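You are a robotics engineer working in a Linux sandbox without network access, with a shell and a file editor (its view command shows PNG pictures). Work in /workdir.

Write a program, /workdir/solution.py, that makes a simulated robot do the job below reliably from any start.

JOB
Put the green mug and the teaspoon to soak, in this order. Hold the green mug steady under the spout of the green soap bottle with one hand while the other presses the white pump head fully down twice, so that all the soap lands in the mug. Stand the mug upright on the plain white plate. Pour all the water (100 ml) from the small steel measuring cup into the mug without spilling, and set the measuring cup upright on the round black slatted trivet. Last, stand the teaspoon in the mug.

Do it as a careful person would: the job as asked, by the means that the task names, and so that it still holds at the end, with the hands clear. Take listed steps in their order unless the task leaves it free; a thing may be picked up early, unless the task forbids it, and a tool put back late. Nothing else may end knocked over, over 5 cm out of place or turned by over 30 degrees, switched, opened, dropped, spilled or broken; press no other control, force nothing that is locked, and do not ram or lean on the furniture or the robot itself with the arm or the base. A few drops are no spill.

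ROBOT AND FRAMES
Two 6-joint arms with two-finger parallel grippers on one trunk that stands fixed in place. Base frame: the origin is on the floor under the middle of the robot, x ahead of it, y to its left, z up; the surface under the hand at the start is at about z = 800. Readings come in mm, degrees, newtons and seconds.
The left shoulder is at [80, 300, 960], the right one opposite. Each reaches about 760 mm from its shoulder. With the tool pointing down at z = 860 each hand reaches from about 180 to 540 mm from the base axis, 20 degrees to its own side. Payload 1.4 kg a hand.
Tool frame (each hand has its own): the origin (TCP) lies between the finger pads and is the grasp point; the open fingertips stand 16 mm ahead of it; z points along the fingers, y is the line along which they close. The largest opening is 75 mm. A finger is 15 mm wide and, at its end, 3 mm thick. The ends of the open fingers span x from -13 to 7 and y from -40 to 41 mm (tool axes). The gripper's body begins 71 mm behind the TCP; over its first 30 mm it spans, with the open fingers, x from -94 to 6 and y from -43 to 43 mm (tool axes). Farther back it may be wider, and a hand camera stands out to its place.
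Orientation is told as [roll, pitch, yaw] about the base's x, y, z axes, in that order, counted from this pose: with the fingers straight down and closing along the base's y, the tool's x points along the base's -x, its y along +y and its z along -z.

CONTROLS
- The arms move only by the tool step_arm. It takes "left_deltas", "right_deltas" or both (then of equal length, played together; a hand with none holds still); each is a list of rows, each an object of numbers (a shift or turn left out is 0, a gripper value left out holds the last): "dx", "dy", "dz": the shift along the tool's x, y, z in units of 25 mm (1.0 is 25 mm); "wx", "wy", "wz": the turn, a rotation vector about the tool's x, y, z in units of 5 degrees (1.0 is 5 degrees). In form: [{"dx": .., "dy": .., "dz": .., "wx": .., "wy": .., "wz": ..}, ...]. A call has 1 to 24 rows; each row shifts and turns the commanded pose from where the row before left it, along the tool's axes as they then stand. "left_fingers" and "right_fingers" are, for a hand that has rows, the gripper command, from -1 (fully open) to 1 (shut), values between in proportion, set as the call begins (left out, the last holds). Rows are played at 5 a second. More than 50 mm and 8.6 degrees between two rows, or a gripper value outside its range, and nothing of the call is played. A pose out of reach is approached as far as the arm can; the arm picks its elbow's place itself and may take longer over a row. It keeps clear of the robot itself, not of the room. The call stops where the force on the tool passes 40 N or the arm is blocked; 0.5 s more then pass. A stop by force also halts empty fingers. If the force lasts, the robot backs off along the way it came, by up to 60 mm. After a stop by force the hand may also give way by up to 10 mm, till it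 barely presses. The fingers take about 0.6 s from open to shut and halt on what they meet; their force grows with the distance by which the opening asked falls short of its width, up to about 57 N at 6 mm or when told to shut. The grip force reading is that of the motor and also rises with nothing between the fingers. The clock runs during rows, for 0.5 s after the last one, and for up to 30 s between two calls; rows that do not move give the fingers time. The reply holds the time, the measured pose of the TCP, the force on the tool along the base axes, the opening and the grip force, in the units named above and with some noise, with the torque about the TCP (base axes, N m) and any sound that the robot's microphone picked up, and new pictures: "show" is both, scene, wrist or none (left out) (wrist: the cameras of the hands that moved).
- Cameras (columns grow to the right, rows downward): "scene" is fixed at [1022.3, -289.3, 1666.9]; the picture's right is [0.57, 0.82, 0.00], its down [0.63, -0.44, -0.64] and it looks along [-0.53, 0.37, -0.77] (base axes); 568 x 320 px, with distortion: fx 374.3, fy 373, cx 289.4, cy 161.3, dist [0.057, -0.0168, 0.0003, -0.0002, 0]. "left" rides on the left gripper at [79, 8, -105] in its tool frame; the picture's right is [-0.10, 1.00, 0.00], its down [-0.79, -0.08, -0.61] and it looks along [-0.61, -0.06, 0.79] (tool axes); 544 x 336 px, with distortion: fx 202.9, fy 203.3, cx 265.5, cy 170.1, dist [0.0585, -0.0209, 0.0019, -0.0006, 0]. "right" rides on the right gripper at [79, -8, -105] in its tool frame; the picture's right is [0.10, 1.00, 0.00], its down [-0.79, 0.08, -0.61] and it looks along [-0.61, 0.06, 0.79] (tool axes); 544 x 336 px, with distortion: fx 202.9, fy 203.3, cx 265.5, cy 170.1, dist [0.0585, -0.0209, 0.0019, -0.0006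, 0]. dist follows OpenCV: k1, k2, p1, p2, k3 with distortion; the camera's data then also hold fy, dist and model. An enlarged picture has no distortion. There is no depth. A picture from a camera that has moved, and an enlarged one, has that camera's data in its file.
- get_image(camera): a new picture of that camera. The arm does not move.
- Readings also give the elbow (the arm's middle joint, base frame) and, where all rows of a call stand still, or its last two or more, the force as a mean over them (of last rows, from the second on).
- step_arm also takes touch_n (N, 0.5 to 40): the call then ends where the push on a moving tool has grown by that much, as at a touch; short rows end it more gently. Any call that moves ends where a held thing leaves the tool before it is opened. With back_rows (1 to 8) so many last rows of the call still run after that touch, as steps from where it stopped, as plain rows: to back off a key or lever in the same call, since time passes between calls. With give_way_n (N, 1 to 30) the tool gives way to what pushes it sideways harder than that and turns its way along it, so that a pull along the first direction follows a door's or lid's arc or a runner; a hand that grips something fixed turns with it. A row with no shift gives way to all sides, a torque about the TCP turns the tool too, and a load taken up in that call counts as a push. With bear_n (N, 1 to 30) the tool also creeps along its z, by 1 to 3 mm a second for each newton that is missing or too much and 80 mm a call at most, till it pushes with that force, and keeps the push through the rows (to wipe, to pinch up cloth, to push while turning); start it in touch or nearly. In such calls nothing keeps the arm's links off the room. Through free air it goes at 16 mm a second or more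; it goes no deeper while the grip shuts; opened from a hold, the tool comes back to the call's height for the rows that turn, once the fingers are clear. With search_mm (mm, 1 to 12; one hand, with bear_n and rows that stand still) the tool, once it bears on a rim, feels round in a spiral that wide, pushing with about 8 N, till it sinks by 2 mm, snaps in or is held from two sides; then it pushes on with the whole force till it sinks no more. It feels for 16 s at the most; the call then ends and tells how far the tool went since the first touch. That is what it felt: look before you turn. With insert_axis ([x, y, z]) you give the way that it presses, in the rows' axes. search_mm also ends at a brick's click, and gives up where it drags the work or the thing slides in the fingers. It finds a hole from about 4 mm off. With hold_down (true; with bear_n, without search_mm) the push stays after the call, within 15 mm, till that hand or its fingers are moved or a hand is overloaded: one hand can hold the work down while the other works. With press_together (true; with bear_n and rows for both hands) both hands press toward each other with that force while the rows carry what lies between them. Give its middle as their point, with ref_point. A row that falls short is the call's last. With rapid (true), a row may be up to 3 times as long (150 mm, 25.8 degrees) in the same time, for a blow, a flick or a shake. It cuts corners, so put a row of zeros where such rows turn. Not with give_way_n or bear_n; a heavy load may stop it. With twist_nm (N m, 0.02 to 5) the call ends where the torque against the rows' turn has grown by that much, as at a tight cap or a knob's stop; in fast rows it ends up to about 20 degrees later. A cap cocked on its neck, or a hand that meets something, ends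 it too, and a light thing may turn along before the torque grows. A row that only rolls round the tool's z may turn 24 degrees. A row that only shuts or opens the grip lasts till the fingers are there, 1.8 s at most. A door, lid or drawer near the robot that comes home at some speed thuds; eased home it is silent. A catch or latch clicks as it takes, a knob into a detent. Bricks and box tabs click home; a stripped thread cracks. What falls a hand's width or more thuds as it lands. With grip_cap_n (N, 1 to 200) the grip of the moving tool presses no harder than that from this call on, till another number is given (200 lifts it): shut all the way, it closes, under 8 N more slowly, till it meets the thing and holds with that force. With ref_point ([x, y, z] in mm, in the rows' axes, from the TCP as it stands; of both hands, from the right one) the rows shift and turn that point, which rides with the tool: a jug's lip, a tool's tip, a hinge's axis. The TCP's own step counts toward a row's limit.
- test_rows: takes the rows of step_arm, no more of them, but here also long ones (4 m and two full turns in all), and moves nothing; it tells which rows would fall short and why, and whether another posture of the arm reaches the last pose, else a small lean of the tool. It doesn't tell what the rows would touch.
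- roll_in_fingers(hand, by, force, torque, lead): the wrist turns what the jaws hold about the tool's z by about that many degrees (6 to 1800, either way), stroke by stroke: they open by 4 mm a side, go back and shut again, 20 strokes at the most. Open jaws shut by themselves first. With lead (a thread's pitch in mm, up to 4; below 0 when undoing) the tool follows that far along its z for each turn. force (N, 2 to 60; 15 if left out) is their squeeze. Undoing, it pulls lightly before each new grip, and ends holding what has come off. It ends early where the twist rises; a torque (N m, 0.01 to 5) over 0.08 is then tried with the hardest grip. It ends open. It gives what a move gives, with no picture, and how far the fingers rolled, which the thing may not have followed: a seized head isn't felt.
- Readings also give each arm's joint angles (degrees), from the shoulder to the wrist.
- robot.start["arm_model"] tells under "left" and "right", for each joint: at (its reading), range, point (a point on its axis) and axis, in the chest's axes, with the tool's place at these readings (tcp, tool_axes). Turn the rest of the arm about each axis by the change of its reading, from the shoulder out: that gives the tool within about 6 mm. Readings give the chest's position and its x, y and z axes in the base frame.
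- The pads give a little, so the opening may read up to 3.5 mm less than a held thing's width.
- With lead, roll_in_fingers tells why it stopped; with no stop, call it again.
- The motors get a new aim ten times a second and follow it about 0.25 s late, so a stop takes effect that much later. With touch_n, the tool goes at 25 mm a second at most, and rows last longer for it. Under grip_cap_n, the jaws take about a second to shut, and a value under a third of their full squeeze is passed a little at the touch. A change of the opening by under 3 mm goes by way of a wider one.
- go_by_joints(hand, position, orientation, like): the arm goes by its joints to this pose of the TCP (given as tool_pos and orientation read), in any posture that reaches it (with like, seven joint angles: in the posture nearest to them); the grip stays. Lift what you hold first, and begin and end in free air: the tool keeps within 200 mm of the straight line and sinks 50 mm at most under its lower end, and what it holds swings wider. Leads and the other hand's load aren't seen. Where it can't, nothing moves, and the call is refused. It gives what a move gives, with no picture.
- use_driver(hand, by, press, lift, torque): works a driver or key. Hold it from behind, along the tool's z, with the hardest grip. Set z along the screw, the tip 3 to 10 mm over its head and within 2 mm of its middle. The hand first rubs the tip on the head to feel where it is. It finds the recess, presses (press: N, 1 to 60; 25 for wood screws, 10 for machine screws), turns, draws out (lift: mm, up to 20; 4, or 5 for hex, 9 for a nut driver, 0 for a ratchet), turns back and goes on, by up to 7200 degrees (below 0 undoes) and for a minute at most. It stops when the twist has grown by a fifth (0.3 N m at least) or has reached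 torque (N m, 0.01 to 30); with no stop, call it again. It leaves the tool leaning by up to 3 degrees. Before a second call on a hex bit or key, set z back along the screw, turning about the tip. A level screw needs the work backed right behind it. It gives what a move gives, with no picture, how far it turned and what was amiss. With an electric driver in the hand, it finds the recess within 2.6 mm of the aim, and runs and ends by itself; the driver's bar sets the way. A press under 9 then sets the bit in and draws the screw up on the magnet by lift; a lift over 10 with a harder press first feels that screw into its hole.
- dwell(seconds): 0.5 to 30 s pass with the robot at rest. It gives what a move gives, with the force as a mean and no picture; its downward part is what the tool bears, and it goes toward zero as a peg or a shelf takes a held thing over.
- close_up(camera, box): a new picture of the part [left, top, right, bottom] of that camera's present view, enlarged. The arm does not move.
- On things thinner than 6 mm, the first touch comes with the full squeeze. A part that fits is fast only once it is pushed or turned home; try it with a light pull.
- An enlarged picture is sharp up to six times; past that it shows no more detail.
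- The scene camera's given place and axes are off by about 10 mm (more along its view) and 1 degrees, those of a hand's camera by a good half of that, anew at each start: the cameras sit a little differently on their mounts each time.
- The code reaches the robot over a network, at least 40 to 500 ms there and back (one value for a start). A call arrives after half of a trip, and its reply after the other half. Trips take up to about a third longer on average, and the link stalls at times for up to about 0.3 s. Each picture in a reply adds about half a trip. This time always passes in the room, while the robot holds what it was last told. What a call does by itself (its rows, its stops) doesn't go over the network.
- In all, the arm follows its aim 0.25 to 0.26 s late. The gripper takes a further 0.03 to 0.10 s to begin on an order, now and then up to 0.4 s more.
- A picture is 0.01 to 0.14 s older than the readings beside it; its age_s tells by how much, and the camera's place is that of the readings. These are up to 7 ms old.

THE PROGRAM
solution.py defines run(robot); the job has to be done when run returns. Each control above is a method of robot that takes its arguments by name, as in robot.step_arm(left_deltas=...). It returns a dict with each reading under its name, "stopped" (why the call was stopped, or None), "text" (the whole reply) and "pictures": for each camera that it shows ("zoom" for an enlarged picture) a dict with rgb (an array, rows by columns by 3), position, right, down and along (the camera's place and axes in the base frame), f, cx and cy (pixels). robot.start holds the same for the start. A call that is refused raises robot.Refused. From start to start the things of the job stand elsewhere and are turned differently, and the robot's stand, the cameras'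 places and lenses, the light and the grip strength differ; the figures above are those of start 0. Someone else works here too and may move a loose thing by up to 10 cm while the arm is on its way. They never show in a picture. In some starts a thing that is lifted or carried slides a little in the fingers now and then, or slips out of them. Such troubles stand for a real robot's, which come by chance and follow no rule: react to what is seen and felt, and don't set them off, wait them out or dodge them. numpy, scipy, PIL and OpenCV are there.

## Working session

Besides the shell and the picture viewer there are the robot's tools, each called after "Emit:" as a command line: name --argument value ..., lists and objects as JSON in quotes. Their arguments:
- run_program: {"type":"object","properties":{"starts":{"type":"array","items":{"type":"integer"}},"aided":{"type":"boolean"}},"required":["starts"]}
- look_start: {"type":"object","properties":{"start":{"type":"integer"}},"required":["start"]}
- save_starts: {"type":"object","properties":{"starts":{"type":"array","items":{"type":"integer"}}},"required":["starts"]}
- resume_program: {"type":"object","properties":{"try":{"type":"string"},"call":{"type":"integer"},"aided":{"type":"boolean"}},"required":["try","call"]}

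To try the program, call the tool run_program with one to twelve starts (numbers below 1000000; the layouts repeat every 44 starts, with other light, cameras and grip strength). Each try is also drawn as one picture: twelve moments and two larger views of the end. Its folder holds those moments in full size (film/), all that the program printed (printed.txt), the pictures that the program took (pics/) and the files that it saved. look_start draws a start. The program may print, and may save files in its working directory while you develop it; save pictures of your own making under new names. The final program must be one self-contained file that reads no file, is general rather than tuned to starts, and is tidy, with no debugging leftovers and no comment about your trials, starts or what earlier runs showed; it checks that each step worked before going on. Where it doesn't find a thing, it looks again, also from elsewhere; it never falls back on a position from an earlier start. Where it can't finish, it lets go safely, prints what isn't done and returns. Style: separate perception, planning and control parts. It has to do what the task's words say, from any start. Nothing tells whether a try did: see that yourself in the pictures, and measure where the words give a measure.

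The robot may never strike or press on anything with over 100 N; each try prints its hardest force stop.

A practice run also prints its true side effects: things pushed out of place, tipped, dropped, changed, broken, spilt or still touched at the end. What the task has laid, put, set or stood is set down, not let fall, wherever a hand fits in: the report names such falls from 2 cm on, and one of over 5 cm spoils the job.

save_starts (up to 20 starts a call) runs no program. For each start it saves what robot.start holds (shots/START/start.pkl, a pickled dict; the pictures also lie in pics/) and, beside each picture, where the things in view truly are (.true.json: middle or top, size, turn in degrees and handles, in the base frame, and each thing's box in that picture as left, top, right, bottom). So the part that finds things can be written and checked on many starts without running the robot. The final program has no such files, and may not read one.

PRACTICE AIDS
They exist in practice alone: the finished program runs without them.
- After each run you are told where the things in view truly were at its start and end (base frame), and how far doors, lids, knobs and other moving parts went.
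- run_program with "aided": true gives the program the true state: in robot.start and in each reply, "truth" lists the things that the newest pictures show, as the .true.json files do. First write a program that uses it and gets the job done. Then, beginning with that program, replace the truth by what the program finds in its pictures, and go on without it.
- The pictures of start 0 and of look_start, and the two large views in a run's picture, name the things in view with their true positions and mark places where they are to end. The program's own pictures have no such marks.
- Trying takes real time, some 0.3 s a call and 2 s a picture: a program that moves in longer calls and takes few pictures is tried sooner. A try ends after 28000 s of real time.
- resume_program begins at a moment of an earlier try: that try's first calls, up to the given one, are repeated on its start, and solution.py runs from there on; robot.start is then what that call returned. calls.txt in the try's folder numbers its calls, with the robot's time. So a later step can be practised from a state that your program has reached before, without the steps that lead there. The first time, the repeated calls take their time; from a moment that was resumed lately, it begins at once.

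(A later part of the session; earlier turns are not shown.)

```bash
cd /workdir && sed -n 1,330p src/c_planning.py
```

```text
from b_perception import *  # dev-only

# ======================================================================================
# PLANNING: free space, routes, grasps and the order of moves
# ======================================================================================

LEVER = np.array([10.0, 10.0, 7.5, 4.2, 3.2, 2.5])
HOVER = 50.0
NARROW = 20.0
PUMP_FORCE = 16.0
CLEAR_HEIGHT = 1090.0


def posture(side, x, y, z, heading, tilt):
    """Joint angles for a pose of the left tool, or for its mirror image."""
    return backward(pointing([x, y * SIGN[side], z], heading * SIGN[side], tilt), side)


PARK = {side: posture(side, 230, 430, 1130, 35, 45) for side in SIDES}
SURVEY = {side: [posture(side, *pose) for pose in ((270, 370, 1090, 20, 24), (270, 280, 1090, -10, 24), (250, 160, 1090, -40, 24))]
          for side in SIDES}


def travel(first, last):
    """About how far the arm's parts move between two postures."""
    return length((last - first) * LEVER)


def raised(poses, height):
    return shift(np.multiply.outer(height, UP)) @ poses


def descents(poses):
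    """For each pose, the way straight down to it."""
    return raised(poses[:, None], np.linspace(HOVER, 0.0, 3))


def combinations(*choices):
    return [grid.ravel() for grid in np.meshgrid(*[np.asarray(c, float) for c in choices], indexing="ij")]


def shortfall(values, plenty):
    return (1.0 - np.clip(values / plenty, 0.0, 1.0)) ** 2


def sphere_gap(these, those):
    return (cdist(these[:, :3], those[:, :3]) - those[:, 3]).min(1) - these[:, 3]


class Space:
    """Where one arm can go among the things and the other arm, as the belief has them."""

    FAR, OWN_MARGIN, BERTH = 60.0, 15.0, {"roll": 14.0, "jug": 8.0}

    def __init__(self, belief, table, side, without=(), hollow=(), other_arm=True, floor=TABLE_Z):
        self.side, self.table, self.floor = side, table, floor
        self.base, self.offset = belief.base(side), belief.model_joints(side) - belief.joints[side]
        self.drums, self.clouds = [("mast", MAST, False)], []
        for name, pose in belief.obstacles().items():
            if name not in without and belief.holder.get(name) != side:
                solid = SOLIDS[name]
                (x, y, z), berth = pose[:3, 3], self.BERTH.get(name, 0.0)
                self.drums += [(name, (x, y, radius + berth, z + bottom, z + top + berth), name in hollow) for radius, bottom, top in solid.drums]
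                self.clouds += [(name, move_beads(pose, solid.beads))] if len(solid.beads) else []
        if other_arm:
            other = other_side(side)
            self.clouds += [("arm", move_beads(belief.base(other), part))
                            for part in arm_parts(belief.model_joints(other), other, belief.opening[other])]

    def joints(self, tools):
        """What the joints should read for the tool truly to be at these poses."""
        return backward(inverse(self.base) @ tools, self.side) - self.offset

    def tool(self, joints):
        return self.base @ forward(joints + self.offset, self.side)

    def arm(self, joints, opening):
        return [move_beads(self.base, part) for part in arm_parts(joints + self.offset, self.side, opening)]

    def gaps(self, spheres, ignore=()):
        """How far each sphere is from the nearest thing, leaving the table aside."""
        flat = spheres.reshape(-1, 4)
        x, y, z, radii = np.ascontiguousarray(flat.T, np.float32)
        gap = np.minimum(self.table.clutter_distance(flat), length(np.maximum(np.abs(flat[:, :3] - BEAM_MIDDLE) - BEAM_HALF, 0.0)))
        for name, (cx, cy, radius, bottom, top), hollow in self.drums:
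            near = np.flatnonzero((np.abs(x - cx) < radius + self.FAR + radii) & (np.abs(y - cy) < radius + self.FAR + radii))
            if name not in ignore and len(near):
                out, over = np.hypot(x[near] - cx, y[near] - cy) - radius, np.maximum(bottom - z[near], z[near] - top)
                out = np.abs(out + 2.0) - 2.0 if hollow else out
                distance = np.hypot(np.maximum(out, 0.0), np.maximum(over, 0.0)) + np.minimum(np.maximum(out, over), 0.0)
                gap[near] = np.minimum(gap[near], distance)
        gap = gap - radii
        for name, cloud in self.clouds:
            low, high = (cloud[:, :3] - cloud[:, 3:]).min(0) - self.FAR, (cloud[:, :3] + cloud[:, 3:]).max(0) + self.FAR
            near = np.flatnonzero((y > low[1] - radii) & (y < high[1] + radii) & (z > low[2] - radii) & (z < high[2] + radii)
                                  & (x > low[0] - radii) & (x < high[0] + radii))
            if name not in ignore and len(near):
                gap[near] = np.minimum(gap[near], sphere_gap(flat[near], cloud))
        return np.minimum(gap, self.FAR).reshape(spheres.shape[:-1])

    def clearance(self, joints, opening, load=None, ignore=(), touching=False):
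        """The smallest gap of the arm and its load (beads in the tool's frame) in each posture.

        The load, or else the fingers, may meet the things in ignore; with touching, both may meet the table.
        """
        if len(joints) > 1500:
            return np.concatenate([self.clearance(part, opening, load, ignore, touching) for part in np.array_split(joints, 2)])
        parts = self.arm(joints, opening)
        gap = np.minimum(self.gaps(np.concatenate(parts[:2], 1), ignore if load is None else ()).min(1),
                         self.gaps(np.concatenate(parts[2:], 1)).min(1))
        hand = np.concatenate(parts[2 * touching:5], 1)
        if load is not None:
            carried = move_beads(self.tool(joints), load)
            gap = np.minimum(gap, self.gaps(carried, ignore).min(1))
            hand = hand if touching else np.concatenate([hand, carried], 1)
        gap = np.minimum(gap, (hand[..., 2] - hand[..., 3]).min(1) - self.floor)
        own = np.concatenate([parts[-1], np.tile(np.r_[arm_root(self.side) - 35.0 * UP, 65.0], (len(joints), 1, 1))], 1)
        hand = np.concatenate([hand[:, ::2], parts[4]], 1)[:, :, None]
        own_gap = (length(hand[..., :3] - own[:, None, :, :3]) - hand[..., 3] - own[:, None, :, 3]).min((1, 2))
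        return np.minimum(gap, own_gap - self.OWN_MARGIN)

    def strain(self, paths, opening, load=None, ignore=()):
        """A cost for each path of tool poses that grows near joint limits and obstacles."""
        joints = self.joints(paths)
        room = np.minimum(joint_room(joints), np.nan_to_num(0.6 * (joints[..., 2] - 20.0))).min(-1)
        able = (room > 1.0) & (np.abs(np.diff(joints, axis=-2)).max((-1, -2), initial=0.0) < 70.0)
        costs = np.full(len(paths), np.inf)
        if able.any():
            gap = self.clearance(joints[able].reshape(-1, 6), opening, load, ignore, True).reshape(able.sum(), -1).min(1)
            costs[able] = np.where(gap > 3.0, 3.0 * shortfall(room[able], 22.0) + 4.0 * shortfall(gap, 30.0), np.inf)
        return costs


def load_beads(name, hold):
    """A held thing's beads in the tool's frame; hold is the tool's pose in the thing's frame."""
    return move_beads(inverse(hold), SOLIDS[name].filled())


class Router:
    """Finds a way between two postures, as legs that are straight in the joints.

    A vessel that is held upright is kept level between the ends. Where it can, a load stays low over the table, so that
    a fall does little harm. The margin to obstacles tapers toward ends that lie closer to them.
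    """

    MARGINS, TAPER, STEP = (26.0, 14.0, 7.0), 0.16, 20.0
    CARRY_HEIGHT, END_ZONE = TABLE_Z + HOVER + 8.0, 90.0

    def __init__(self, space, opening, name=None, hold=None):
        self.space, self.opening = space, opening
        self.load = None if name is None else load_beads(name, hold)
        self.vessel_axis = hold[2, :3] if name in ("mug", "cup") else None
        self.rng = np.random.default_rng(1)

    def _uprights(self, start):
        """What to keep pointing up, in the tool's axes. A vessel that is askew may stay so; one that is tipped is left free."""
        present = self.space.tool(start)[2, :3]
        if self.vessel_axis is None or present @ self.vessel_axis < 0.7:
            return [None]
        return [self.vessel_axis] if present @ self.vessel_axis > 0.97 else [self.vessel_axis, present]

    def _underside(self, tools):
        """Over which spots the load is, and how high its lowest point."""
        carried = move_beads(tools, self.load)
        return carried[..., :2].mean(1), (carried[..., 2] - carried[..., 3]).min(1)

    def _lowered(self, tools):
        """These poses with the load at its carrying height at most, or near an end little higher than there."""
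        (spots, heights), (end_spots, end_heights) = self._underside(tools), self._underside(self.space.tool(self.ends))
        ceiling = (end_heights + 10.0 - np.maximum(cdist(spots, end_spots) - self.END_ZONE, 0.0)).max(1)
        return raised(tools, np.minimum(np.maximum(ceiling, self.CARRY_HEIGHT) - heights, 0.0))

    def _over_table(self, joints):
        spots, end_spots = (self._underside(self.space.tool(postures))[0] for postures in (joints, self.ends))
        return self.space.table.room(spots) >= min(self.space.table.room(end_spots).min() - 10.0, 45.0)

    def _level(self, joints):
        if self.up is None and not self.low:
            return joints
        tools = self.space.tool(joints)
        if self.up is not None:
            up = tools[:, :3, :3] @ self.up
            axis = np.cross(up, UP)
            sine = length(axis)[:, None] + 1e-9
            angles = np.degrees(np.arctan2(sine, up[:, 2:])) * ramp(travel(joints[:, None], self.ends).min(1), 0.0, 120.0)[:, None]
            tools[:, :3, :3] = twist(np.c_[0 * axis, axis / sine * angles])[:, :3, :3] @ tools[:, :3, :3]
        return self.space.joints(self._lowered(tools) if self.low else tools)

    def _legs(self, firsts, lasts):
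        firsts, lasts = np.broadcast_arrays(np.atleast_2d(firsts), np.atleast_2d(lasts))
        counts = 2 + np.int32(travel(firsts, lasts) / self.STEP)
        cuts = np.cumsum(counts)
        joints = self._level(np.vstack([np.linspace(a, b, n) for a, b, n in zip(firsts, lasts, counts)]))
        joints[cuts - counts], joints[cuts - 1] = firsts, lasts
        return np.split(joints, cuts[:-1])

    def _free(self, joints):
        free = joint_room(joints) > min(joint_room(self.ends).min(), 1.0) - 0.5
        if free.any():
            needed = np.minimum((self.end_gaps - 1.5 + self.TAPER * travel(joints[free, None], self.ends)).min(1), self.margin)
            free[free] = self.space.clearance(joints[free], self.opening, self.load) >= needed
        if self.low and free.any():
            free[free] = self._over_table(joints[free])
        return free

    def _passable(self, firsts, lasts):
        legs = self._legs(firsts, lasts)
        passable = np.array([travel(leg[1:], leg[:-1]).max() < 3.5 * self.STEP for leg in legs])
        for part in (slice(2, None, 4), slice(None)):
            checked = [leg[part] if len(leg) > 4 else leg for leg, ok in zip(legs, passable) if ok]
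            if checked:
                cuts = np.cumsum([0] + [len(leg) for leg in checked[:-1]])
                passable[passable] = np.logical_and.reduceat(self._free(np.vstack(checked)), cuts)
        return passable

    def _samples(self, count, width):
        share = np.clip(self.rng.uniform(-0.4, 1.4, (count, 1)), 0.0, 1.0)
        scatter = width * self.rng.uniform(0.1, 1.0, (count, 1)) * self.rng.standard_normal((count, 6)) / np.sqrt(LEVER * 10.0)
        tools = self.space.tool(self.ends[0] + share * (self.ends[1] - self.ends[0]) + scatter)
        tools = raised(tools, self.rng.uniform(0.0, 1.0, count) ** 2 * 220.0)
        joints = self.space.joints(tools[(tools[:, 0, 3] > 140.0) & (tools[:, 2, 3] < 1300.0)])
        joints = self._level(joints[joint_room(joints) > -20.0])
        return joints[self._free(joints)][:100]

    def _waypoints(self):
        """Grow a tree from each end till some posture can be reached from both."""
        trees = [[[end]] for end in self.ends]
        for width in (150.0, 220.0, 120.0, 300.0, 200.0, 400.0, 250.0, 300.0):
            nodes, grown = self._samples(500, width), []
            if not len(nodes):
                continue
            for tree in trees:
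                tips = np.array([branch[-1] for branch in tree])
                parents = (travel(nodes[:, None], tips) + [60.0 * len(branch) for branch in tree]).argmin(1)
                grown.append({i: tree[parents[i]] + [nodes[i]] for i in np.flatnonzero(self._passable(tips[parents], nodes))})
                tree += grown[-1].values()
            ways = [np.array(grown[0][i] + grown[1][i][-2::-1]) for i in grown[0] if i in grown[1]]
            if ways:
                return min(ways, key=lambda way: travel(way[1:], way[:-1]).sum())
        return None

    def route(self, start, goal):
        """The legs of a way from start to goal, or None."""
        self.ends = np.array([start, goal])
        self.end_gaps = self.space.clearance(self.ends, self.opening, self.load)
        manners = list(product(self._uprights(start), self.MARGINS, [False]))
        for self.up, self.margin, self.low in [manners[0][:2] + (True,)] * (self.load is not None) + manners:
            way = self.ends if self._passable(start, goal)[0] else self._waypoints()
            if way is not None:
                break
        else:
            return None
        legs = []
        while len(way) > 1:
            skip = 1 + np.flatnonzero(np.r_[True, self._passable(way[0], way[2:]) if len(way) > 2 else []]).max()
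            legs, way = legs + self._legs(way[0], way[skip]), way[skip:]
        return legs

    def route_back(self, start, goal, trail):
        """The legs of a way that leaves a tight spot along the trail by which the arm came, or None."""
        distances = travel(trail, start)
        back = np.vstack([start, trail[distances.argmin()::-1][:14]])
        gaps = self.space.clearance(back, self.opening, self.load)
        if distances.min() > 120.0 or travel(start, back[-1]) < 60.0 or gaps.min() < min(gaps[0] - 3.0, 3.0):
            return None
        legs = self.route(back[-1], goal)
        return legs and [back] + legs


def way_up(space, joints, opening, height):
    """Legs that lift an empty hand out from among the things, stepping aside first where that helps."""
    start, facing = space.tool(joints), turn("z", joints[0])
    tilts, heights = np.arange(0.0, 60.0, 1.5), np.linspace(start[2, 3], max(height, start[2, 3] + 10.0), 16)
    attitudes = facing @ turn("y", -tilts) @ inverse(facing) @ shift(-start[:3, 3]) @ start
    best = (-np.inf, None)
    for aside in [np.zeros(3)] + [way * direction(azimuth) for way in (20.0, 40.0, 70.0) for azimuth in np.arange(0.0, 360.0, 30.0)]:
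        first = space.joints(between(start, shift(aside) @ start, 6))
        places = start[:3, 3] + aside + np.outer(heights - start[2, 3], UP)
        options = space.joints(shift(places)[:, None] @ attitudes)
        able = (joint_room(options) > min(joint_room(joints), 2.0) - 0.5) & (options[..., 2] > min(joints[2], 28.0) - 0.5)
        rise = options[np.arange(len(heights)), np.maximum.accumulate(able.argmax(1))]
        path = np.vstack([first, rise])
        if able.any(1).all() and (joint_room(path) > -1.5).all():
            gaps = space.clearance(path, opening)
            gone = np.r_[0.0, np.cumsum(length(np.diff(space.tool(path)[:, :3, 3], axis=0)))]
            merit = np.minimum(gaps - np.minimum(gaps[0] + 0.6 * gone, 30.0), 0.0).min() - 0.05 * length(aside)
            best = max(best, (merit, [first, rise] if aside.any() else [rise]), key=lambda pair: pair[0])
    return best[1]


def viewpoints(space, belief, target, earlier=()):
    """Postures from which a hand's camera has a near and open view of a point, the best first."""
    side, rng = space.side, np.random.default_rng(len(earlier))
    heading, tilt, distance, u, v = rng.uniform([-80, 0, 200, -0.6, -0.6], [80, 55, 480, 0.6, -0.2], (1500, 5)).T
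    attitudes = pointing(np.zeros(3), azimuth_of(target - arm_root(side)) + heading, tilt)
    rays = np.c_[u, v, np.ones_like(u)]
    seen = carry(belief.mount[side], rays * (distance / length(rays))[:, None])
    tools = shift(target - (attitudes[:, :3, :3] @ seen[..., None])[..., 0]) @ attitudes
    eyes = (tools @ belief.mount[side])[:, :3, 3]
    costs = space.strain(tools[:, None], NARROW) + distance / 100.0
    able = np.flatnonzero(np.isfinite(costs))
    if not len(able):
        return []
    joints, costs, eyes = space.joints(tools[able]), costs[able], eyes[able]
    toward = (eyes - target) / distance[able, None]
    line = target + toward[:, None] * np.arange(70.0, 200.0, 20.0)[:, None]
    costs += 3.0 * shortfall(space.gaps(np.concatenate([line, 0 * line[..., :1]], -1)).min(1), 25.0)
    costs += 3.0 * shortfall(toward[:, 2], 0.8) + travel(joints, belief.joints[side]) / 1000.0
    for eye in earlier:
        costs += 4.0 * shortfall(length(toward - (eye - target) / length(eye - target)), 0.8)
    costs[space.clearance(joints, NARROW) < 30.0] = np.inf
    return [(costs[i], joints[i]) for i in np.argsort(costs)[:4] if np.isfinite(costs[i])]


@dataclass(eq=False)
class Grasp:
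    """A way to hold a thing. Poses are the tool's in the thing's frame: as meant, and as it has come to be."""
    meant: np.ndarray
    opening: float
    widths: tuple
    cost: float = 0.0
    wobbles: np.ndarray = field(default_factory=lambda: np.eye(4)[None])
    wobble_costs: np.ndarray = field(default_factory=lambda: np.zeros(1))
    hold: np.ndarray = None

    def __post_init__(self):
        self.hold = self.meant if self.hold is None else self.hold

    def approaches(self, pose):
        """Tool poses from which the closing fingers get this hold on a thing."""
```

```bash
cd /workdir && sed -n 331,631p src/c_planning.py
```

```text
        return pose @ self.wobbles @ self.meant

    def sag(self):
        """How far the thing has turned between the fingers."""
        return untwist(inverse(self.meant) @ self.hold)[4]

    def has_slid(self):
        """Whether the thing hangs askew or is on its way out of the fingers."""
        return abs(self.sag()) > 12.0 or (carry(self.hold, FINGERTIP) - carry(self.meant, FINGERTIP))[2] > 8.0

    def touchdown(self, radius):
        """The tool's poses, from a vessel's seat, as its lowest edge lands and as it stands.

        A vessel that has sagged lands askew, and its seat turns it back between the fingers.
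        """
        resting, foot = self.hold @ shift(PINCH) @ turn("y", -self.sag()) @ shift(-PINCH), arc(radius, 0.0)
        hanging = carry(resting @ inverse(self.hold), foot)
        return shift((foot - hanging)[hanging[:, 2].argmin()]) @ resting, resting


def mug_grasps():
    """The jaws take the handle or, better, pinch the wall, where the mug's weight cannot turn it between them."""
    handle = [Grasp(pointing([64, 0, 68], 180, tilt), 44, (9, 19), cost) for tilt, cost in ((32, 1.3), (45, 1.0), (58, 1.0))]
    handle += [Grasp(pointing([68, 0, 68], 180, 67), 44, (9, 19), 1.3)]
    handle += [Grasp(pointing([66, 0, 66], 0, tilt), 44, (9, 19), 2.0) for tilt in (0, 15)]
    return handle + [Grasp(pointing(37 * direction(azimuth) + 88 * UP, azimuth + way, tilt), 34, (2, 16), cost)
                     for azimuth in np.arange(60.0, 301.0, 30.0) for way in (90, -90)
                     for tilt, cost in ((15, 1.0), (32, 0.7), (45, 0.5), (58, 0.7))]


def cup_grasps():
    """The jaws take the flat handle by its edges, as deep between them as the hand's camera clears the table."""
    return [Grasp(pointing([along, 0, height], heading, tilt), 44, (13, 22), cost) for along, height, heading, tilt, cost in
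            ((78, 42, 180, 0, 0.4), (76, 42, 180, 15, 0.2), (74, 42, 180, 28, 0), (72, 42, 180, 40, 0), (72, 42, 180, 50, 0),
             (88, 42, 180, 50, 0.3), (88, 43, 180, 56, 0.4), (88, 49, 180, 59, 1.0),
             (66, 42, 0, 0, 0.4), (66, 42, 0, 15, 0.4), (66, 42, 0, 28, 0.4), (68, 43, 0, 40, 0.6))]


def spoon_grasps():
    """The fingertips go down to the table. Jaws may slope the more, the higher the handle lies where they take it."""
    grasps = []
    for along, steepest, cost in ((72.0, 9.0, 0.0), (86.0, 6.0, 0.3), (48.0, 24.0, 0.3)):
        slope, skew = combinations(np.linspace(-steepest, steepest, 5), (0, 10, -10, 20, -20))
        wobbles = raised(shift([along, 0, 0]), 0.18 * np.abs(slope)) @ turn("z", skew) @ turn("x", slope) @ shift([-along, 0, 0])
        for heading, tilt in zip(*combinations((0, 180), (0, 15, 30, 43))):
            hold = pointing([along, 0, 0], heading, tilt) @ shift([-6.0 * min(tilt / 15.0, 1.0), 0, -16])
            grasps.append(Grasp(hold, 26, (0.6, 10), cost, wobbles, 1.5 * (slope / steepest) ** 2 + (skew / 18.0) ** 2))
    return grasps


def spoon_holds(grasp, width):
    """Poses of the spoon in the tool's frame: flat as it lay or, between narrow jaws, rolled onto either edge."""
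    if width > 3.3:
        return inverse(grasp.meant)[None]
    along = carry(grasp.meant, [0.0, 0.0, 16.0])[0]
    heights = np.interp([along - 6.0, along, along + 6.0], SPOON_HANDLE[:, 0], SPOON_HANDLE[:, 2])
    gripped = shift([along, 0.0, heights[1]]) @ turn("y", np.degrees(np.arctan2(heights[0] - heights[2], 12.0)))
    rolled = shift([along, 0.0, max(heights[1] - 2.0, 5.0)]) @ turn("y", 7.0) @ turn("x", [90.0, -90.0]) @ inverse(gripped)
    return inverse(grasp.meant) @ rolled


GRASPS = {"mug": mug_grasps(), "cup": cup_grasps(), "spoon": spoon_grasps()}


@dataclass
class Station:
    """The ways in which a held thing can do one step: for each, a few of its poses and a cost."""
    name: str
    paths: np.ndarray
    costs: np.ndarray
    meets: tuple = ()
    lets_go: bool = True

    def holds(self, grasp):
        """The holds on the way and at its end. The spoon is laid on the table as it was taken, however it has turned since."""
        if self.lets_go and self.name != "spoon":
            return grasp.touchdown(SOLIDS[self.name].drums[0][0])
        return 2 * [grasp.meant if self.lets_go and not self.meets else grasp.hold]

    def rate(self, space, grasp):
        opening, (first, last) = grasp.opening if self.lets_go else grasp.widths[1], self.holds(grasp)
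        tools = np.concatenate([self.paths[:, :-1] @ first, self.paths[:, -1:] @ last], 1)
        return self.costs + space.strain(tools, opening, load_beads(self.name, last), self.meets)

    def only(self, way):
        return Station(self.name, self.paths[[way]], np.zeros(1), self.meets, self.lets_go)


def seat_station(belief, name, support):
    """Stand a thing on a support, near its middle and with its handle away from the spoon."""
    centre = belief.pose(support)[:3, 3]
    limit = {"plate": 22.0, "trivet": 40.0}[support]
    homeward = [azimuth_of(arm_root(side) - centre) for side in SIDES]
    places = np.vstack([np.zeros(3)] + [share * limit * direction(way) for way in homeward for share in (0.5, 1.0)])
    place, yaw = combinations(range(len(places)), np.arange(0.0, 360.0, 15.0))
    offsets = places[place.astype(int)]
    seats = standing(*(centre + offsets)[:, :2].T, yaw, TABLE_Z + PROFILES[support][1][0])
    costs = 0.8 * (length(offsets) / limit) ** 2
    if "spoon" in belief.anchor:
        handle_ends = carry(seats, SOLIDS[name].beads[:, :3].max(0))
        costs += 8.0 * shortfall(length((handle_ends - carry(belief.pose("spoon"), [70.0, 0.0, 0.0]))[:, :2]), 150.0)
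    return Station(name, descents(seats), costs, (support,))


def spare_station(space, name):
    """Lay a thing down on bare table, to take it up in another way."""
    spots = space.table.spots()
    room = np.minimum(space.table.room(spots), space.gaps(np.c_[spots, np.full((len(spots), 2), [TABLE_Z + 15.0, 0.0])]) + 15.0)
    distances = np.array([length(spots - arm_root(side)[:2]) for side in SIDES])
    able = (room > 68.0) & (np.abs(shoulder_distance(spots) - 450.0) < 190.0)
    spots = spots[able][peaks(spots[able], -distances.max(0)[able], 55.0, 9 if name == "mug" else 14)]
    spot, yaw = combinations(range(len(spots)), np.arange(0.0, 360.0, 30.0 if name == "mug" else 15.0))
    seats = standing(*spots[spot.astype(int)].T, yaw)
    if name == "spoon":
        seats = seats @ shift([-50.0, 0, 0])
        seats = seats[space.table.room(carry(seats, np.array([SPOON_TIP, SPOON_HANDLE[-1]]))).min(1) > 35.0]
    return Station(name, descents(seats), np.zeros(len(seats)))


def pouring(mug, angles, heading, lip, swing):
    """Poses of the cup as it tips, with its lip close over the middle of the mug."""
    tip, past_middle = np.radians(np.clip(angles, 0.1, 90.0)), 3.0
    height = MUG_HEIGHT + 9.0 + np.minimum(CUP_HEIGHT * np.cos(tip), (MUG_RADIUS + past_middle) / np.tan(tip))
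    heading = heading + swing * np.asarray(angles) / 100.0
    return (shift(mug[:3, 3] + past_middle * direction(heading) + np.multiply.outer(height, UP)) @ turn("z", heading)
            @ turn("y", angles) @ turn("z", -lip) @ shift(-CUP_RADIUS * direction(lip) - CUP_HEIGHT * UP))


class PourStation(Station):
    LAST_ANGLE, LIFT = 104.0, 15.0
    WAYS = np.array(combinations(np.arange(0.0, 360.0, 15.0), (70, 90, 110, 130, 155, 180, 205, 230, 250, 270, 290), (0, 35, -35))).T

    def __init__(self, belief):
        angles = np.linspace(0.0, self.LAST_ANGLE, 5)
        paths = pouring(belief.pose("mug"), angles, *self.WAYS.T[..., None])
        paths = np.concatenate([raised(paths[:, :1], self.LIFT), paths], 1)
        super().__init__("cup", paths, 0.4 * np.abs(self.WAYS[:, 2]) / 35.0, ("mug",), False)


def spoon_station(belief):
    """Lower the spoon into the mug, bowl first, leaning a little or not at all."""
    lean, toward, spin, drop = combinations((0, 11, 22), np.arange(0.0, 360.0, 45.0), np.arange(0.0, 360.0, 20.0), (3, 13))
    lean, toward, spin, drop = (values[(lean > 0) | (toward == 0)] for values in (lean, toward, spin, drop))
    tips = belief.pose("mug")[:3, 3] + np.outer(MUG_FLOOR + drop, UP) - 0.62 * lean[:, None] * direction(toward)
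    attitudes = turn("z", toward) @ turn("y", lean - 90.0) @ turn("x", spin) @ shift(-SPOON_TIP)
    above = belief.pose("mug")[:3, 3] + (MUG_HEIGHT + 22.0) * UP
    mouth = belief.pose("mug")[:3, 3] + (MUG_HEIGHT - 35.0) * UP
    paths = np.stack([shift(above) @ attitudes, shift(mouth) @ attitudes, shift(tips) @ attitudes], 1)
    return Station("spoon", paths, 0.5 * (lean / 22.0) ** 2 + 0.08 * drop, ("mug", "plate"))


def soap_paths(belief):
    """Poses of the mug before the spout and under it, and their costs."""
    bottle = belief.pose("bottle")
    aside, height, yaw = combinations((0, 8, -8, 15, -15), (24, 13), np.arange(0.0, 360.0, 12.0))
    holds = bottle @ standing(87.0, aside, yaw, height)
    return np.stack([shift(15.0 * bottle[:3, 0] + 5.0 * UP) @ holds, holds], 1), (aside / 11.0) ** 2 + 0.8 * (height < 20)


def press_paths(belief):
    """Tool poses with the fingertips over the pump head, on it, and at the end of its stroke."""
    top = carry(belief.pose("bottle"), PUMP_TOP)
    ways = combinations(np.arange(0.0, 360.0, 6.0), (20, 35, 48, 58, 66, 74, 82, 90), (0, 6), (0, 20, -20))
    heading, tilt, short, roll = ways
    steep = (short == 0) & (roll == 0) & (heading % 12 == 0)
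    heading, tilt, short, roll = (values[(tilt > 80) | (tilt > 70) & (short == 0) | steep] for values in ways)
    touch = pointing(top - short[:, None] * direction(heading), heading, tilt) @ turn("z", roll) @ shift(-FINGERTIP)
    costs = ((tilt - 50.0) / 35.0) ** 2 + 0.3 * short + 0.04 * np.abs(roll)
    return np.stack([raised(touch, 25.0), touch, raised(touch, -PUMP_STROKE)], 1), costs


def pressing_aim(joints, side, share=1.0):
    """The command under which the soft joints press the fingertips down."""
    return joints + joint_sag(joints, side, FINGERTIP, share * PUMP_FORCE)


def coarse(parts):
    """Fewer beads for the parts of an arm, in one list."""
    return np.vstack([part[..., ::3 if part.shape[-2] > 12 else 1, :].reshape(-1, 4) for part in parts])


@dataclass
class Press:
    """One of the press_paths, with the beads that the arm sweeps through, and those of its command."""
    way: int
    cost: float
    body: np.ndarray
    command: np.ndarray

    def cost_beside(self, body, command):
        """The cost beside the other arm. The robot keeps the commands of its arms apart too."""
        gaps = np.array([sphere_gap(body, self.body).min() - 8.0, sphere_gap(command, self.command).min() + 2.0])
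        return self.cost + (3.0 * shortfall(gaps, 40.0) + 0.5 * np.maximum(-gaps, 0.0)).sum() if gaps.min() > -5.0 else np.inf


def holder_beads(space, joints, grasp):
    """An arm with the mug in its hand as it truly stands, and the arm as it is commanded."""
    mug = move_beads(space.tool(joints), load_beads("mug", grasp.hold))
    return coarse(space.arm(joints, grasp.widths[1]) + [mug[:24], mug[24:36], mug[36:-2]]), coarse(arm_parts(joints, space.side, grasp.widths[1]))


class SoapStation(Station):
    """Hold the mug under the nozzle in such a way that the other hand can press the pump."""

    def __init__(self, planner):
        bottle = planner.belief.pose("bottle")
        super().__init__("mug", *soap_paths(planner.belief), (), False)
        self.stream = move_beads(bottle, beads([NOZZLE, NOZZLE - 60.0 * UP], 7, 4))
        self.presses = {side: self._presses(planner, side) for side in SIDES}

    @staticmethod
    def _presses(planner, side):
        space = planner.space(side, without=("bottle", "mug"), other_arm=False)
        paths, costs = press_paths(planner.belief)
        costs = costs + space.strain(paths, 2.0) + 2.0 * np.nan_to_num(np.abs(space.joints(paths[:, -1])[:, 4])) / 90.0
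        able, presses = np.flatnonzero(np.isfinite(costs)), []
        marks = carry(paths[able, 1], np.array([-WRIST_TO_TCP, CAMERA_STALK[-1, :3]])).reshape(-1, 6)
        for way in able[peaks(marks, -costs[able], 18.0, 70)]:
            joints = space.joints(paths[way])
            aims = pressing_aim(joints[-1], side, np.linspace(0.0, 1.0, 6))
            if joint_room(aims).min() > 1.0:
                presses.append(Press(way, costs[way], coarse(space.arm(joints[::2], 2.0)), coarse(arm_parts(aims, side, 2.0))))
        return presses

    def rate(self, space, grasp):
        costs, presses = super().rate(space, grasp), self.presses[other_side(space.side)]
        totals = np.full(len(costs), np.inf)
        for way in np.argsort(costs)[:40 * bool(presses)]:
            if costs[way] + presses[0].cost >= totals.min() + 0.3:
                break
            joints = space.joints(self.paths[way, -1] @ grasp.hold)
            if sphere_gap(np.vstack(space.arm(joints, grasp.widths[1])), self.stream).min() > 12.0:
                holder = holder_beads(space, joints, grasp)
                for press in presses:
                    if costs[way] + press.cost < min(totals[way], totals.min() + 1.5):
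                        totals[way] = min(totals[way], costs[way] + press.cost_beside(*holder))
        return totals


class Planner:
    """Chooses hands, grasps and places so that all the steps left for a thing can be done."""

    REGRASP = 3.0

    def __init__(self, belief, table):
        self.belief, self.table = belief, table
        self.letdowns = Counter()

    def space(self, side, **options):
        return Space(self.belief, self.table, side, **options)

    def _spaces(self, name):
        return {side: self.space(side, without=(name,), hollow=("mug",), other_arm=False) for side in SIDES}

    def _costs_ahead(self, name, stations, holds, spare=None):
        """What all steps cost from each hold on: if the next move is the first step, and if it is to lay the thing down."""
        spaces, picking = self._spaces(name), np.array([grasp.cost + self.letdowns[side, grasp] for side, grasp in holds])
        if spare is not None:
            placing = np.array([spare.rate(spaces[side], grasp) for side, grasp in holds]).reshape(len(holds), -1)
        ahead, lying = np.zeros(len(holds)), None
        for station in stations[::-1]:
            doing = ahead + [station.rate(spaces[side], grasp).min() if np.isfinite(cost) else np.inf
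                             for (side, grasp), cost in zip(holds, ahead)]
            ahead = doing
            for _ in range(0 if spare is None else 2):
                lying = self.REGRASP + (placing + (picking + ahead)[:, None]).min(0)
                ahead = np.minimum(doing, (placing + lying).min(1, initial=np.inf))
        return ahead, doing, None if spare is None else placing + lying

    def picks(self, name, stations):
        """Ways to take a thing up, the best first, as (side, grasp, tool pose)."""
        spaces, pose, options = self._spaces(name), self.belief.pose(name), []
        holds = [(side, grasp) for side in SIDES for grasp in GRASPS[name]]
        supports = () if on_table(pose) else tuple(PROFILES)
        for side, grasp in holds:
            tools = grasp.approaches(pose)
            costs = grasp.cost + grasp.wobble_costs + spaces[side].strain(descents(tools), grasp.opening, ignore=supports)
            options.append((costs.min() + self.letdowns[side, grasp], tools[costs.argmin()]))
        taking = np.array([cost for cost, _ in options])
        able, totals = np.flatnonzero(np.isfinite(taking)), np.full(len(holds), np.inf)
        totals[able] = taking[able] + self._costs_ahead(name, stations, [holds[i] for i in able])[0]
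        if len(able) and totals.min() > taking.min() + self.REGRASP + 1.5 * len(stations):
            totals = taking + self._costs_ahead(name, stations, holds, spare_station(spaces["left"], name))[0]
        self.totals = np.sort(totals)  # dev-only
        return [(*holds[i], options[i][1]) for i in np.argsort(totals) if np.isfinite(totals[i])]

    def works(self, station, side, grasp):
        return np.isfinite(station.rate(self._spaces(station.name)[side], grasp)).any()

    def next_station(self, name, stations, side, grasp):
        """Where a held thing goes next, and what each way of that station costs."""
        space = self._spaces(name)[side]
        direct = self._costs_ahead(name, stations, [(side, grasp)])[0][0]
        self.totals = [direct]  # dev-only
        if direct > self.REGRASP + 1.5 * len(stations):
            spare = spare_station(space, name)
            holds = [(side, replace(grasp, cost=np.inf))] + [(hand, other) for hand in SIDES for other in GRASPS[name]]
            _, doing, laying = self._costs_ahead(name, stations, holds, spare)
            if laying[0].min(initial=np.inf) < doing[0] - 0.5:
                return spare, laying[0]
        return stations[0], stations[0].rate(space, grasp)
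```

```bash
cd /workdir && cat src/d_control.py
```

```text
from c_planning import *  # dev-only

# ======================================================================================
# CONTROL: moving the soft arms
# ======================================================================================

ROW_SHIFT, ROW_TURN, ROW_JOINT = 42.0, 7.0, 7.0
MAX_ROWS, EASE_ROWS = 24, 3
FULL_OPENING = 75.0
MAX_LAG = 230.0


class Arm:
    """One arm. Paths are joint angles as the motors read them.

    The command leads each joint by its friction and is raised by the sag under the load.
    """

    def __init__(self, robot, side):
        self.robot, self.side, self.listener = robot, side, None
        self.load_point, self.load = np.zeros(3), 0.0
        self._read(robot.start)
        self._forget_command()

    def _read(self, reply):
        self.reply = reply
        self.joints = read_joints(reply, self.side)
        self.opening = reply[self.side + "_gripper_width"]

    def _forget_command(self):
        self.aim, self.goal = self.joints.copy(), self.joints.copy()
        self.lead, self.bias = np.zeros(6), np.zeros(6)

    def _sag(self, joints, load):
        return joint_sag(joints, self.side, self.load_point, load)

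    def rows(self, aims):
        """Rows of step_arm that take the command through these joint angles."""
        poses = forward(np.vstack([self.aim, aims]), self.side)
        steps = untwist(inverse(poses[:-1]) @ poses[1:]) / np.repeat([25.0, 5.0], 3)
        return [dict(zip(("dx", "dy", "dz", "wx", "wy", "wz"), map(float, step))) for step in steps]

    def can_play(self, aims):
        """Whether the robot would take the command through all these joint angles."""
        return "fall short" not in self.robot.test_rows(**{self.side + "_deltas": self.rows(aims)})["text"]

    def _play(self, aims, **options):
        """Play one call, and tell if the command went where it was told; if not, take it from the readings."""
        reply = self.robot.step_arm(**{self.side + "_deltas": self.rows(aims)}, **options)
        self._read(reply)
        self.listener(reply)
        if reply["stopped"]:
            self._forget_command()
            raise Trouble(f"the {self.side} arm was stopped: {reply['stopped']}")
        if "out of reach" in reply["text"]:
            self._forget_command()
            self.aim -= self._sag(self.joints, self.load)
            return False
        self.aim = aims[-1]
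        return True

    def follow(self, path, speed=1.0, load=None):
        """Go along a path as far as the robot will, and tell if that is all. With load, the weight borne changes to it on the way."""
        path = np.vstack([self.goal, path])
        loads = np.linspace(self.load, self.load if load is None else load, len(path))
        leads = [self.lead]
        for step in np.diff(path, axis=0):
            leads.append(np.clip(leads[-1] + 2.0 * step, -DEADBAND, DEADBAND))
        aims = np.vstack([self.aim, (path + self.bias + leads - self._sag(path, loads))[1:]])
        aims = np.clip(aims, JOINT_LOW - [0, 1, 1.5, 0.7, 0.7, 0.7], JOINT_HIGH + 0.7)
        poses = forward(aims, self.side)
        steps = untwist(inverse(poses[:-1]) @ poses[1:])
        cost = np.max([length(steps[:, :3]) / ROW_SHIFT, length(steps[:, 3:]) / ROW_TURN,
                       np.abs(np.diff(aims, axis=0)).max(1) / ROW_JOINT], axis=0) / speed
        progress = np.r_[0.0, np.cumsum(cost + 1e-6)]
        calls = int(np.ceil(progress[-1] / (MAX_ROWS - EASE_ROWS - 1)))
        for call in range(calls):
            share = progress[-1] / calls
            count = int(np.ceil(share)) + (EASE_ROWS if share > 0.4 else 1)
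            pace = np.minimum(np.minimum(np.arange(count), np.arange(count)[::-1]) + 1.0, EASE_ROWS + 1)
            at = share * (call + np.cumsum(pace) / pace.sum())
            part = np.stack([np.interp(at, progress, column) for column in np.c_[aims, path, leads, loads].T], -1)
            if not self.can_play(part[:, :6]):
                return False
            self.goal, self.lead, self.load = part[-1, 6:12], part[-1, 12:18], part[-1, 18]
            if not self._play(part[:, :6]):
                return False
        return True

    def miss(self):
        """How far the tool reads from where it should be."""
        return length(forward(self.joints, self.side)[:3, 3] - forward(self.goal, self.side)[:3, 3])

    def hindered(self):
        """Whether a joint trails its command by more than friction and load explain."""
        return (np.abs(self.aim + self._sag(self.joints, self.load) - self.joints) > DEADBAND + 2.0).any()

    def settle(self):
        """Nudge the command until the joints read what they should."""
        for within in (2.0, 2.0, 2.0, 5.0, 5.0, 5.0):
            error = self.goal - self.joints
            if self.miss() < within and np.abs(error).max() < within / 2.0 or within > 2.0 and self.hindered():
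                return
            way = np.sign(error) * (np.abs(error) > 0.3 * DEADBAND)
            slack = np.where(way == 0, 0.0, way * DEADBAND - self.lead)
            self.bias += np.where(np.abs(slack) < 0.5 * DEADBAND, 0.9 * error * np.abs(way),
                                  way * np.maximum(np.abs(error) - np.abs(slack), 0.0))
            self.lead = self.lead + slack
            self.follow(self.goal[None], 0.5)

    def fingers(self, opening, force=200.0):
        """Open to a width; at zero, shut with at most that force."""
        command = float(np.clip(1.0 - 2.0 * opening / FULL_OPENING, -1.0, 1.0))
        self._play(np.tile(self.aim, (6, 1)), grip_cap_n=force, **{self.side + "_fingers": command})

    def _pressing(self, bottom, share=1.0):
        return np.linspace(self.aim, pressing_aim(bottom, self.side, share) + self.bias + self.lead, 10)

    def can_stroke(self, bottom):
        return self.can_play(self._pressing(bottom)[1:])

    def stroke(self, bottom):
        """Press down toward these joint angles and let up again in one call, with as much force to spare as there is room for."""
        firmer = (self._pressing(bottom, share) for share in (1.3, 1.2, 1.1))
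        near = (down for down in firmer if length(np.diff(carry(forward(down[::9], self.side), FINGERTIP), axis=0)) < MAX_LAG)
        down = next((down for down in near if self.can_play(down[1:])), self._pressing(bottom))
        self._play(np.vstack([down[1:], np.tile(down[-1], (6, 1)), down[-2::-1]]))

    def softness(self):
        """How far the load's point sinks for each newton."""
        places = carry(forward(np.array([self.goal, self.goal + self._sag(self.goal, 1.0)]), self.side), self.load_point)
        return places[0, 2] - places[1, 2]


class Mover:
    """Moves both arms among the things. Poses are where the tools truly are."""

    WATCH_DISTANCE = 90.0

    def __init__(self, arms, planner):
        self.arms, self.planner, self.belief = arms, planner, planner.belief
        self.floor, self.trails = TABLE_Z, {}
        for arm in arms.values():
            arm.listener = self.belief.read

    def held(self, side):
        return next((name for name, holder in self.belief.holder.items() if holder == side), None)

    def space(self, side):
        return self.planner.space(side, hollow=("mug",), floor=self.floor)

    def _route(self, side, joints):
        arm, name = self.arms[side], self.held(side)
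        router = Router(self.space(side), arm.opening, name, None if name is None else inverse(self.belief.local(name)))
        legs = router.route(arm.goal, joints)
        if legs is None and side in self.trails:
            legs = router.route_back(arm.goal, joints, self.trails[side])
        if legs:
            self.trails[side] = np.vstack(legs)
        return legs

    def go(self, side, joints, watch=None):
        """Take an arm to a posture along a free route, if there is one; call watch shortly before it arrives."""
        arm, speed = self.arms[side], 0.9 if self.held(side) is None else 0.6
        if np.abs(joints - arm.goal).max() < 0.5:
            return True
        legs = joint_room(joints) > 0.0 and self._route(side, joints)
        for leg in legs or ():
            near = length(forward(leg, side)[:, :3, 3] - forward(joints, side)[:3, 3]) < self.WATCH_DISTANCE
            if watch is not None and near[-1] and not near[0]:
                if not arm.follow(leg[:near.argmax()], speed):
                    return False
                watch()
                leg = leg[near.argmax():]
            if not arm.follow(leg, speed):
                return False
        return bool(legs)

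    def go_to(self, side, tool, watch=None):
        return self.go(side, self.space(side).joints(tool), watch)

    def sweep(self, side, tools, speed=0.4, load=None):
        """Take the tool through these poses."""
        path = self.space(side).joints(tools)
        if joint_room(path).min() < -1.0 or not self.arms[side].follow(path, speed, load):
            raise Trouble(f"the {side} arm does not reach")

    def goal(self, side):
        return self.space(side).tool(self.arms[side].goal)

    def glide(self, side, tool, speed=0.4, load=None):
        self.sweep(side, between(self.goal(side), tool, 8), speed, load)

    def aim(self, side, tool, speed=0.4):
        """Go straight to a pose and correct what the soft joints leave."""
        self.glide(side, tool, speed)
        self.arms[side].settle()
        if self.arms[side].miss() > 9.0:
            raise Trouble(f"something holds the {side} hand up")

    def rise(self, side, height):
        """Lift an empty hand out from among the things."""
        arm = self.arms[side]
        if self.belief.tool(side)[2, 3] < height - 15.0:
            for leg in way_up(self.planner.space(side, hollow=("mug",)), arm.goal, arm.opening, height) or ():
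                if not arm.follow(leg, 0.5):
                    return

    def headroom(self, side, tool):
        """How far to lift a thing that has been taken at this pose: something may stand out over it."""
        name, heights = self.held(side), np.array([22.0, 35.0, HOVER])
        load = load_beads(name, inverse(self.belief.local(name)))
        costs = self.space(side).strain(raised(tool, heights)[:, None], self.arms[side].opening, load, tuple(PROFILES))
        return heights[np.argmin(costs - 0.03 * heights)]

    def sweep_high(self, side, tools, height, ignore):
        """Take the held thing through these poses, raised by as much of a height as there is room for. Tells if there was a way."""
        name, shares = self.held(side), np.array([0.0, 0.5, 1.0])
        lifts = height * np.outer(shares, ramp(np.arange(len(tools) + 1), 0.0, 0.25 * len(tools)))
        lifts[:, -1] = height
        paths = raised(np.concatenate([tools, tools[-1:]]), lifts)
        costs = self.space(side).strain(paths, self.arms[side].opening, load_beads(name, inverse(self.belief.local(name))), ignore)
        if np.isfinite(costs).any():
            self.sweep(side, paths[np.argmin(costs - 2.0 * shares)], 0.8)
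        return np.isfinite(costs).any()

    def back_off(self, side):
        """Draw open fingers back from what they have let go of, as far as there is room, and lift them."""
        space, start = self.planner.space(side, hollow=("mug",)), self.goal(side)
        aways = start @ shift(np.outer([-35.0, -22.0, -10.0, 0.0], UP))
        costs = space.strain(np.stack([aways, raised(aways, 30.0), raised(aways, 60.0)], 1), self.arms[side].opening)
        away = aways[np.argmin(costs + [0.0, 0.5, 1.0, 1.5])] if np.isfinite(costs).any() else start
        self.glide(side, away, 0.2, load=0.0)
        self.glide(side, raised(away, 60.0))

    def park(self, side):
        if not self.go(side, PARK[side]):
            self.rise(side, CLEAR_HEIGHT)
            if not self.go(side, PARK[side]):
                raise Trouble(f"the {side} arm finds no way back")
```

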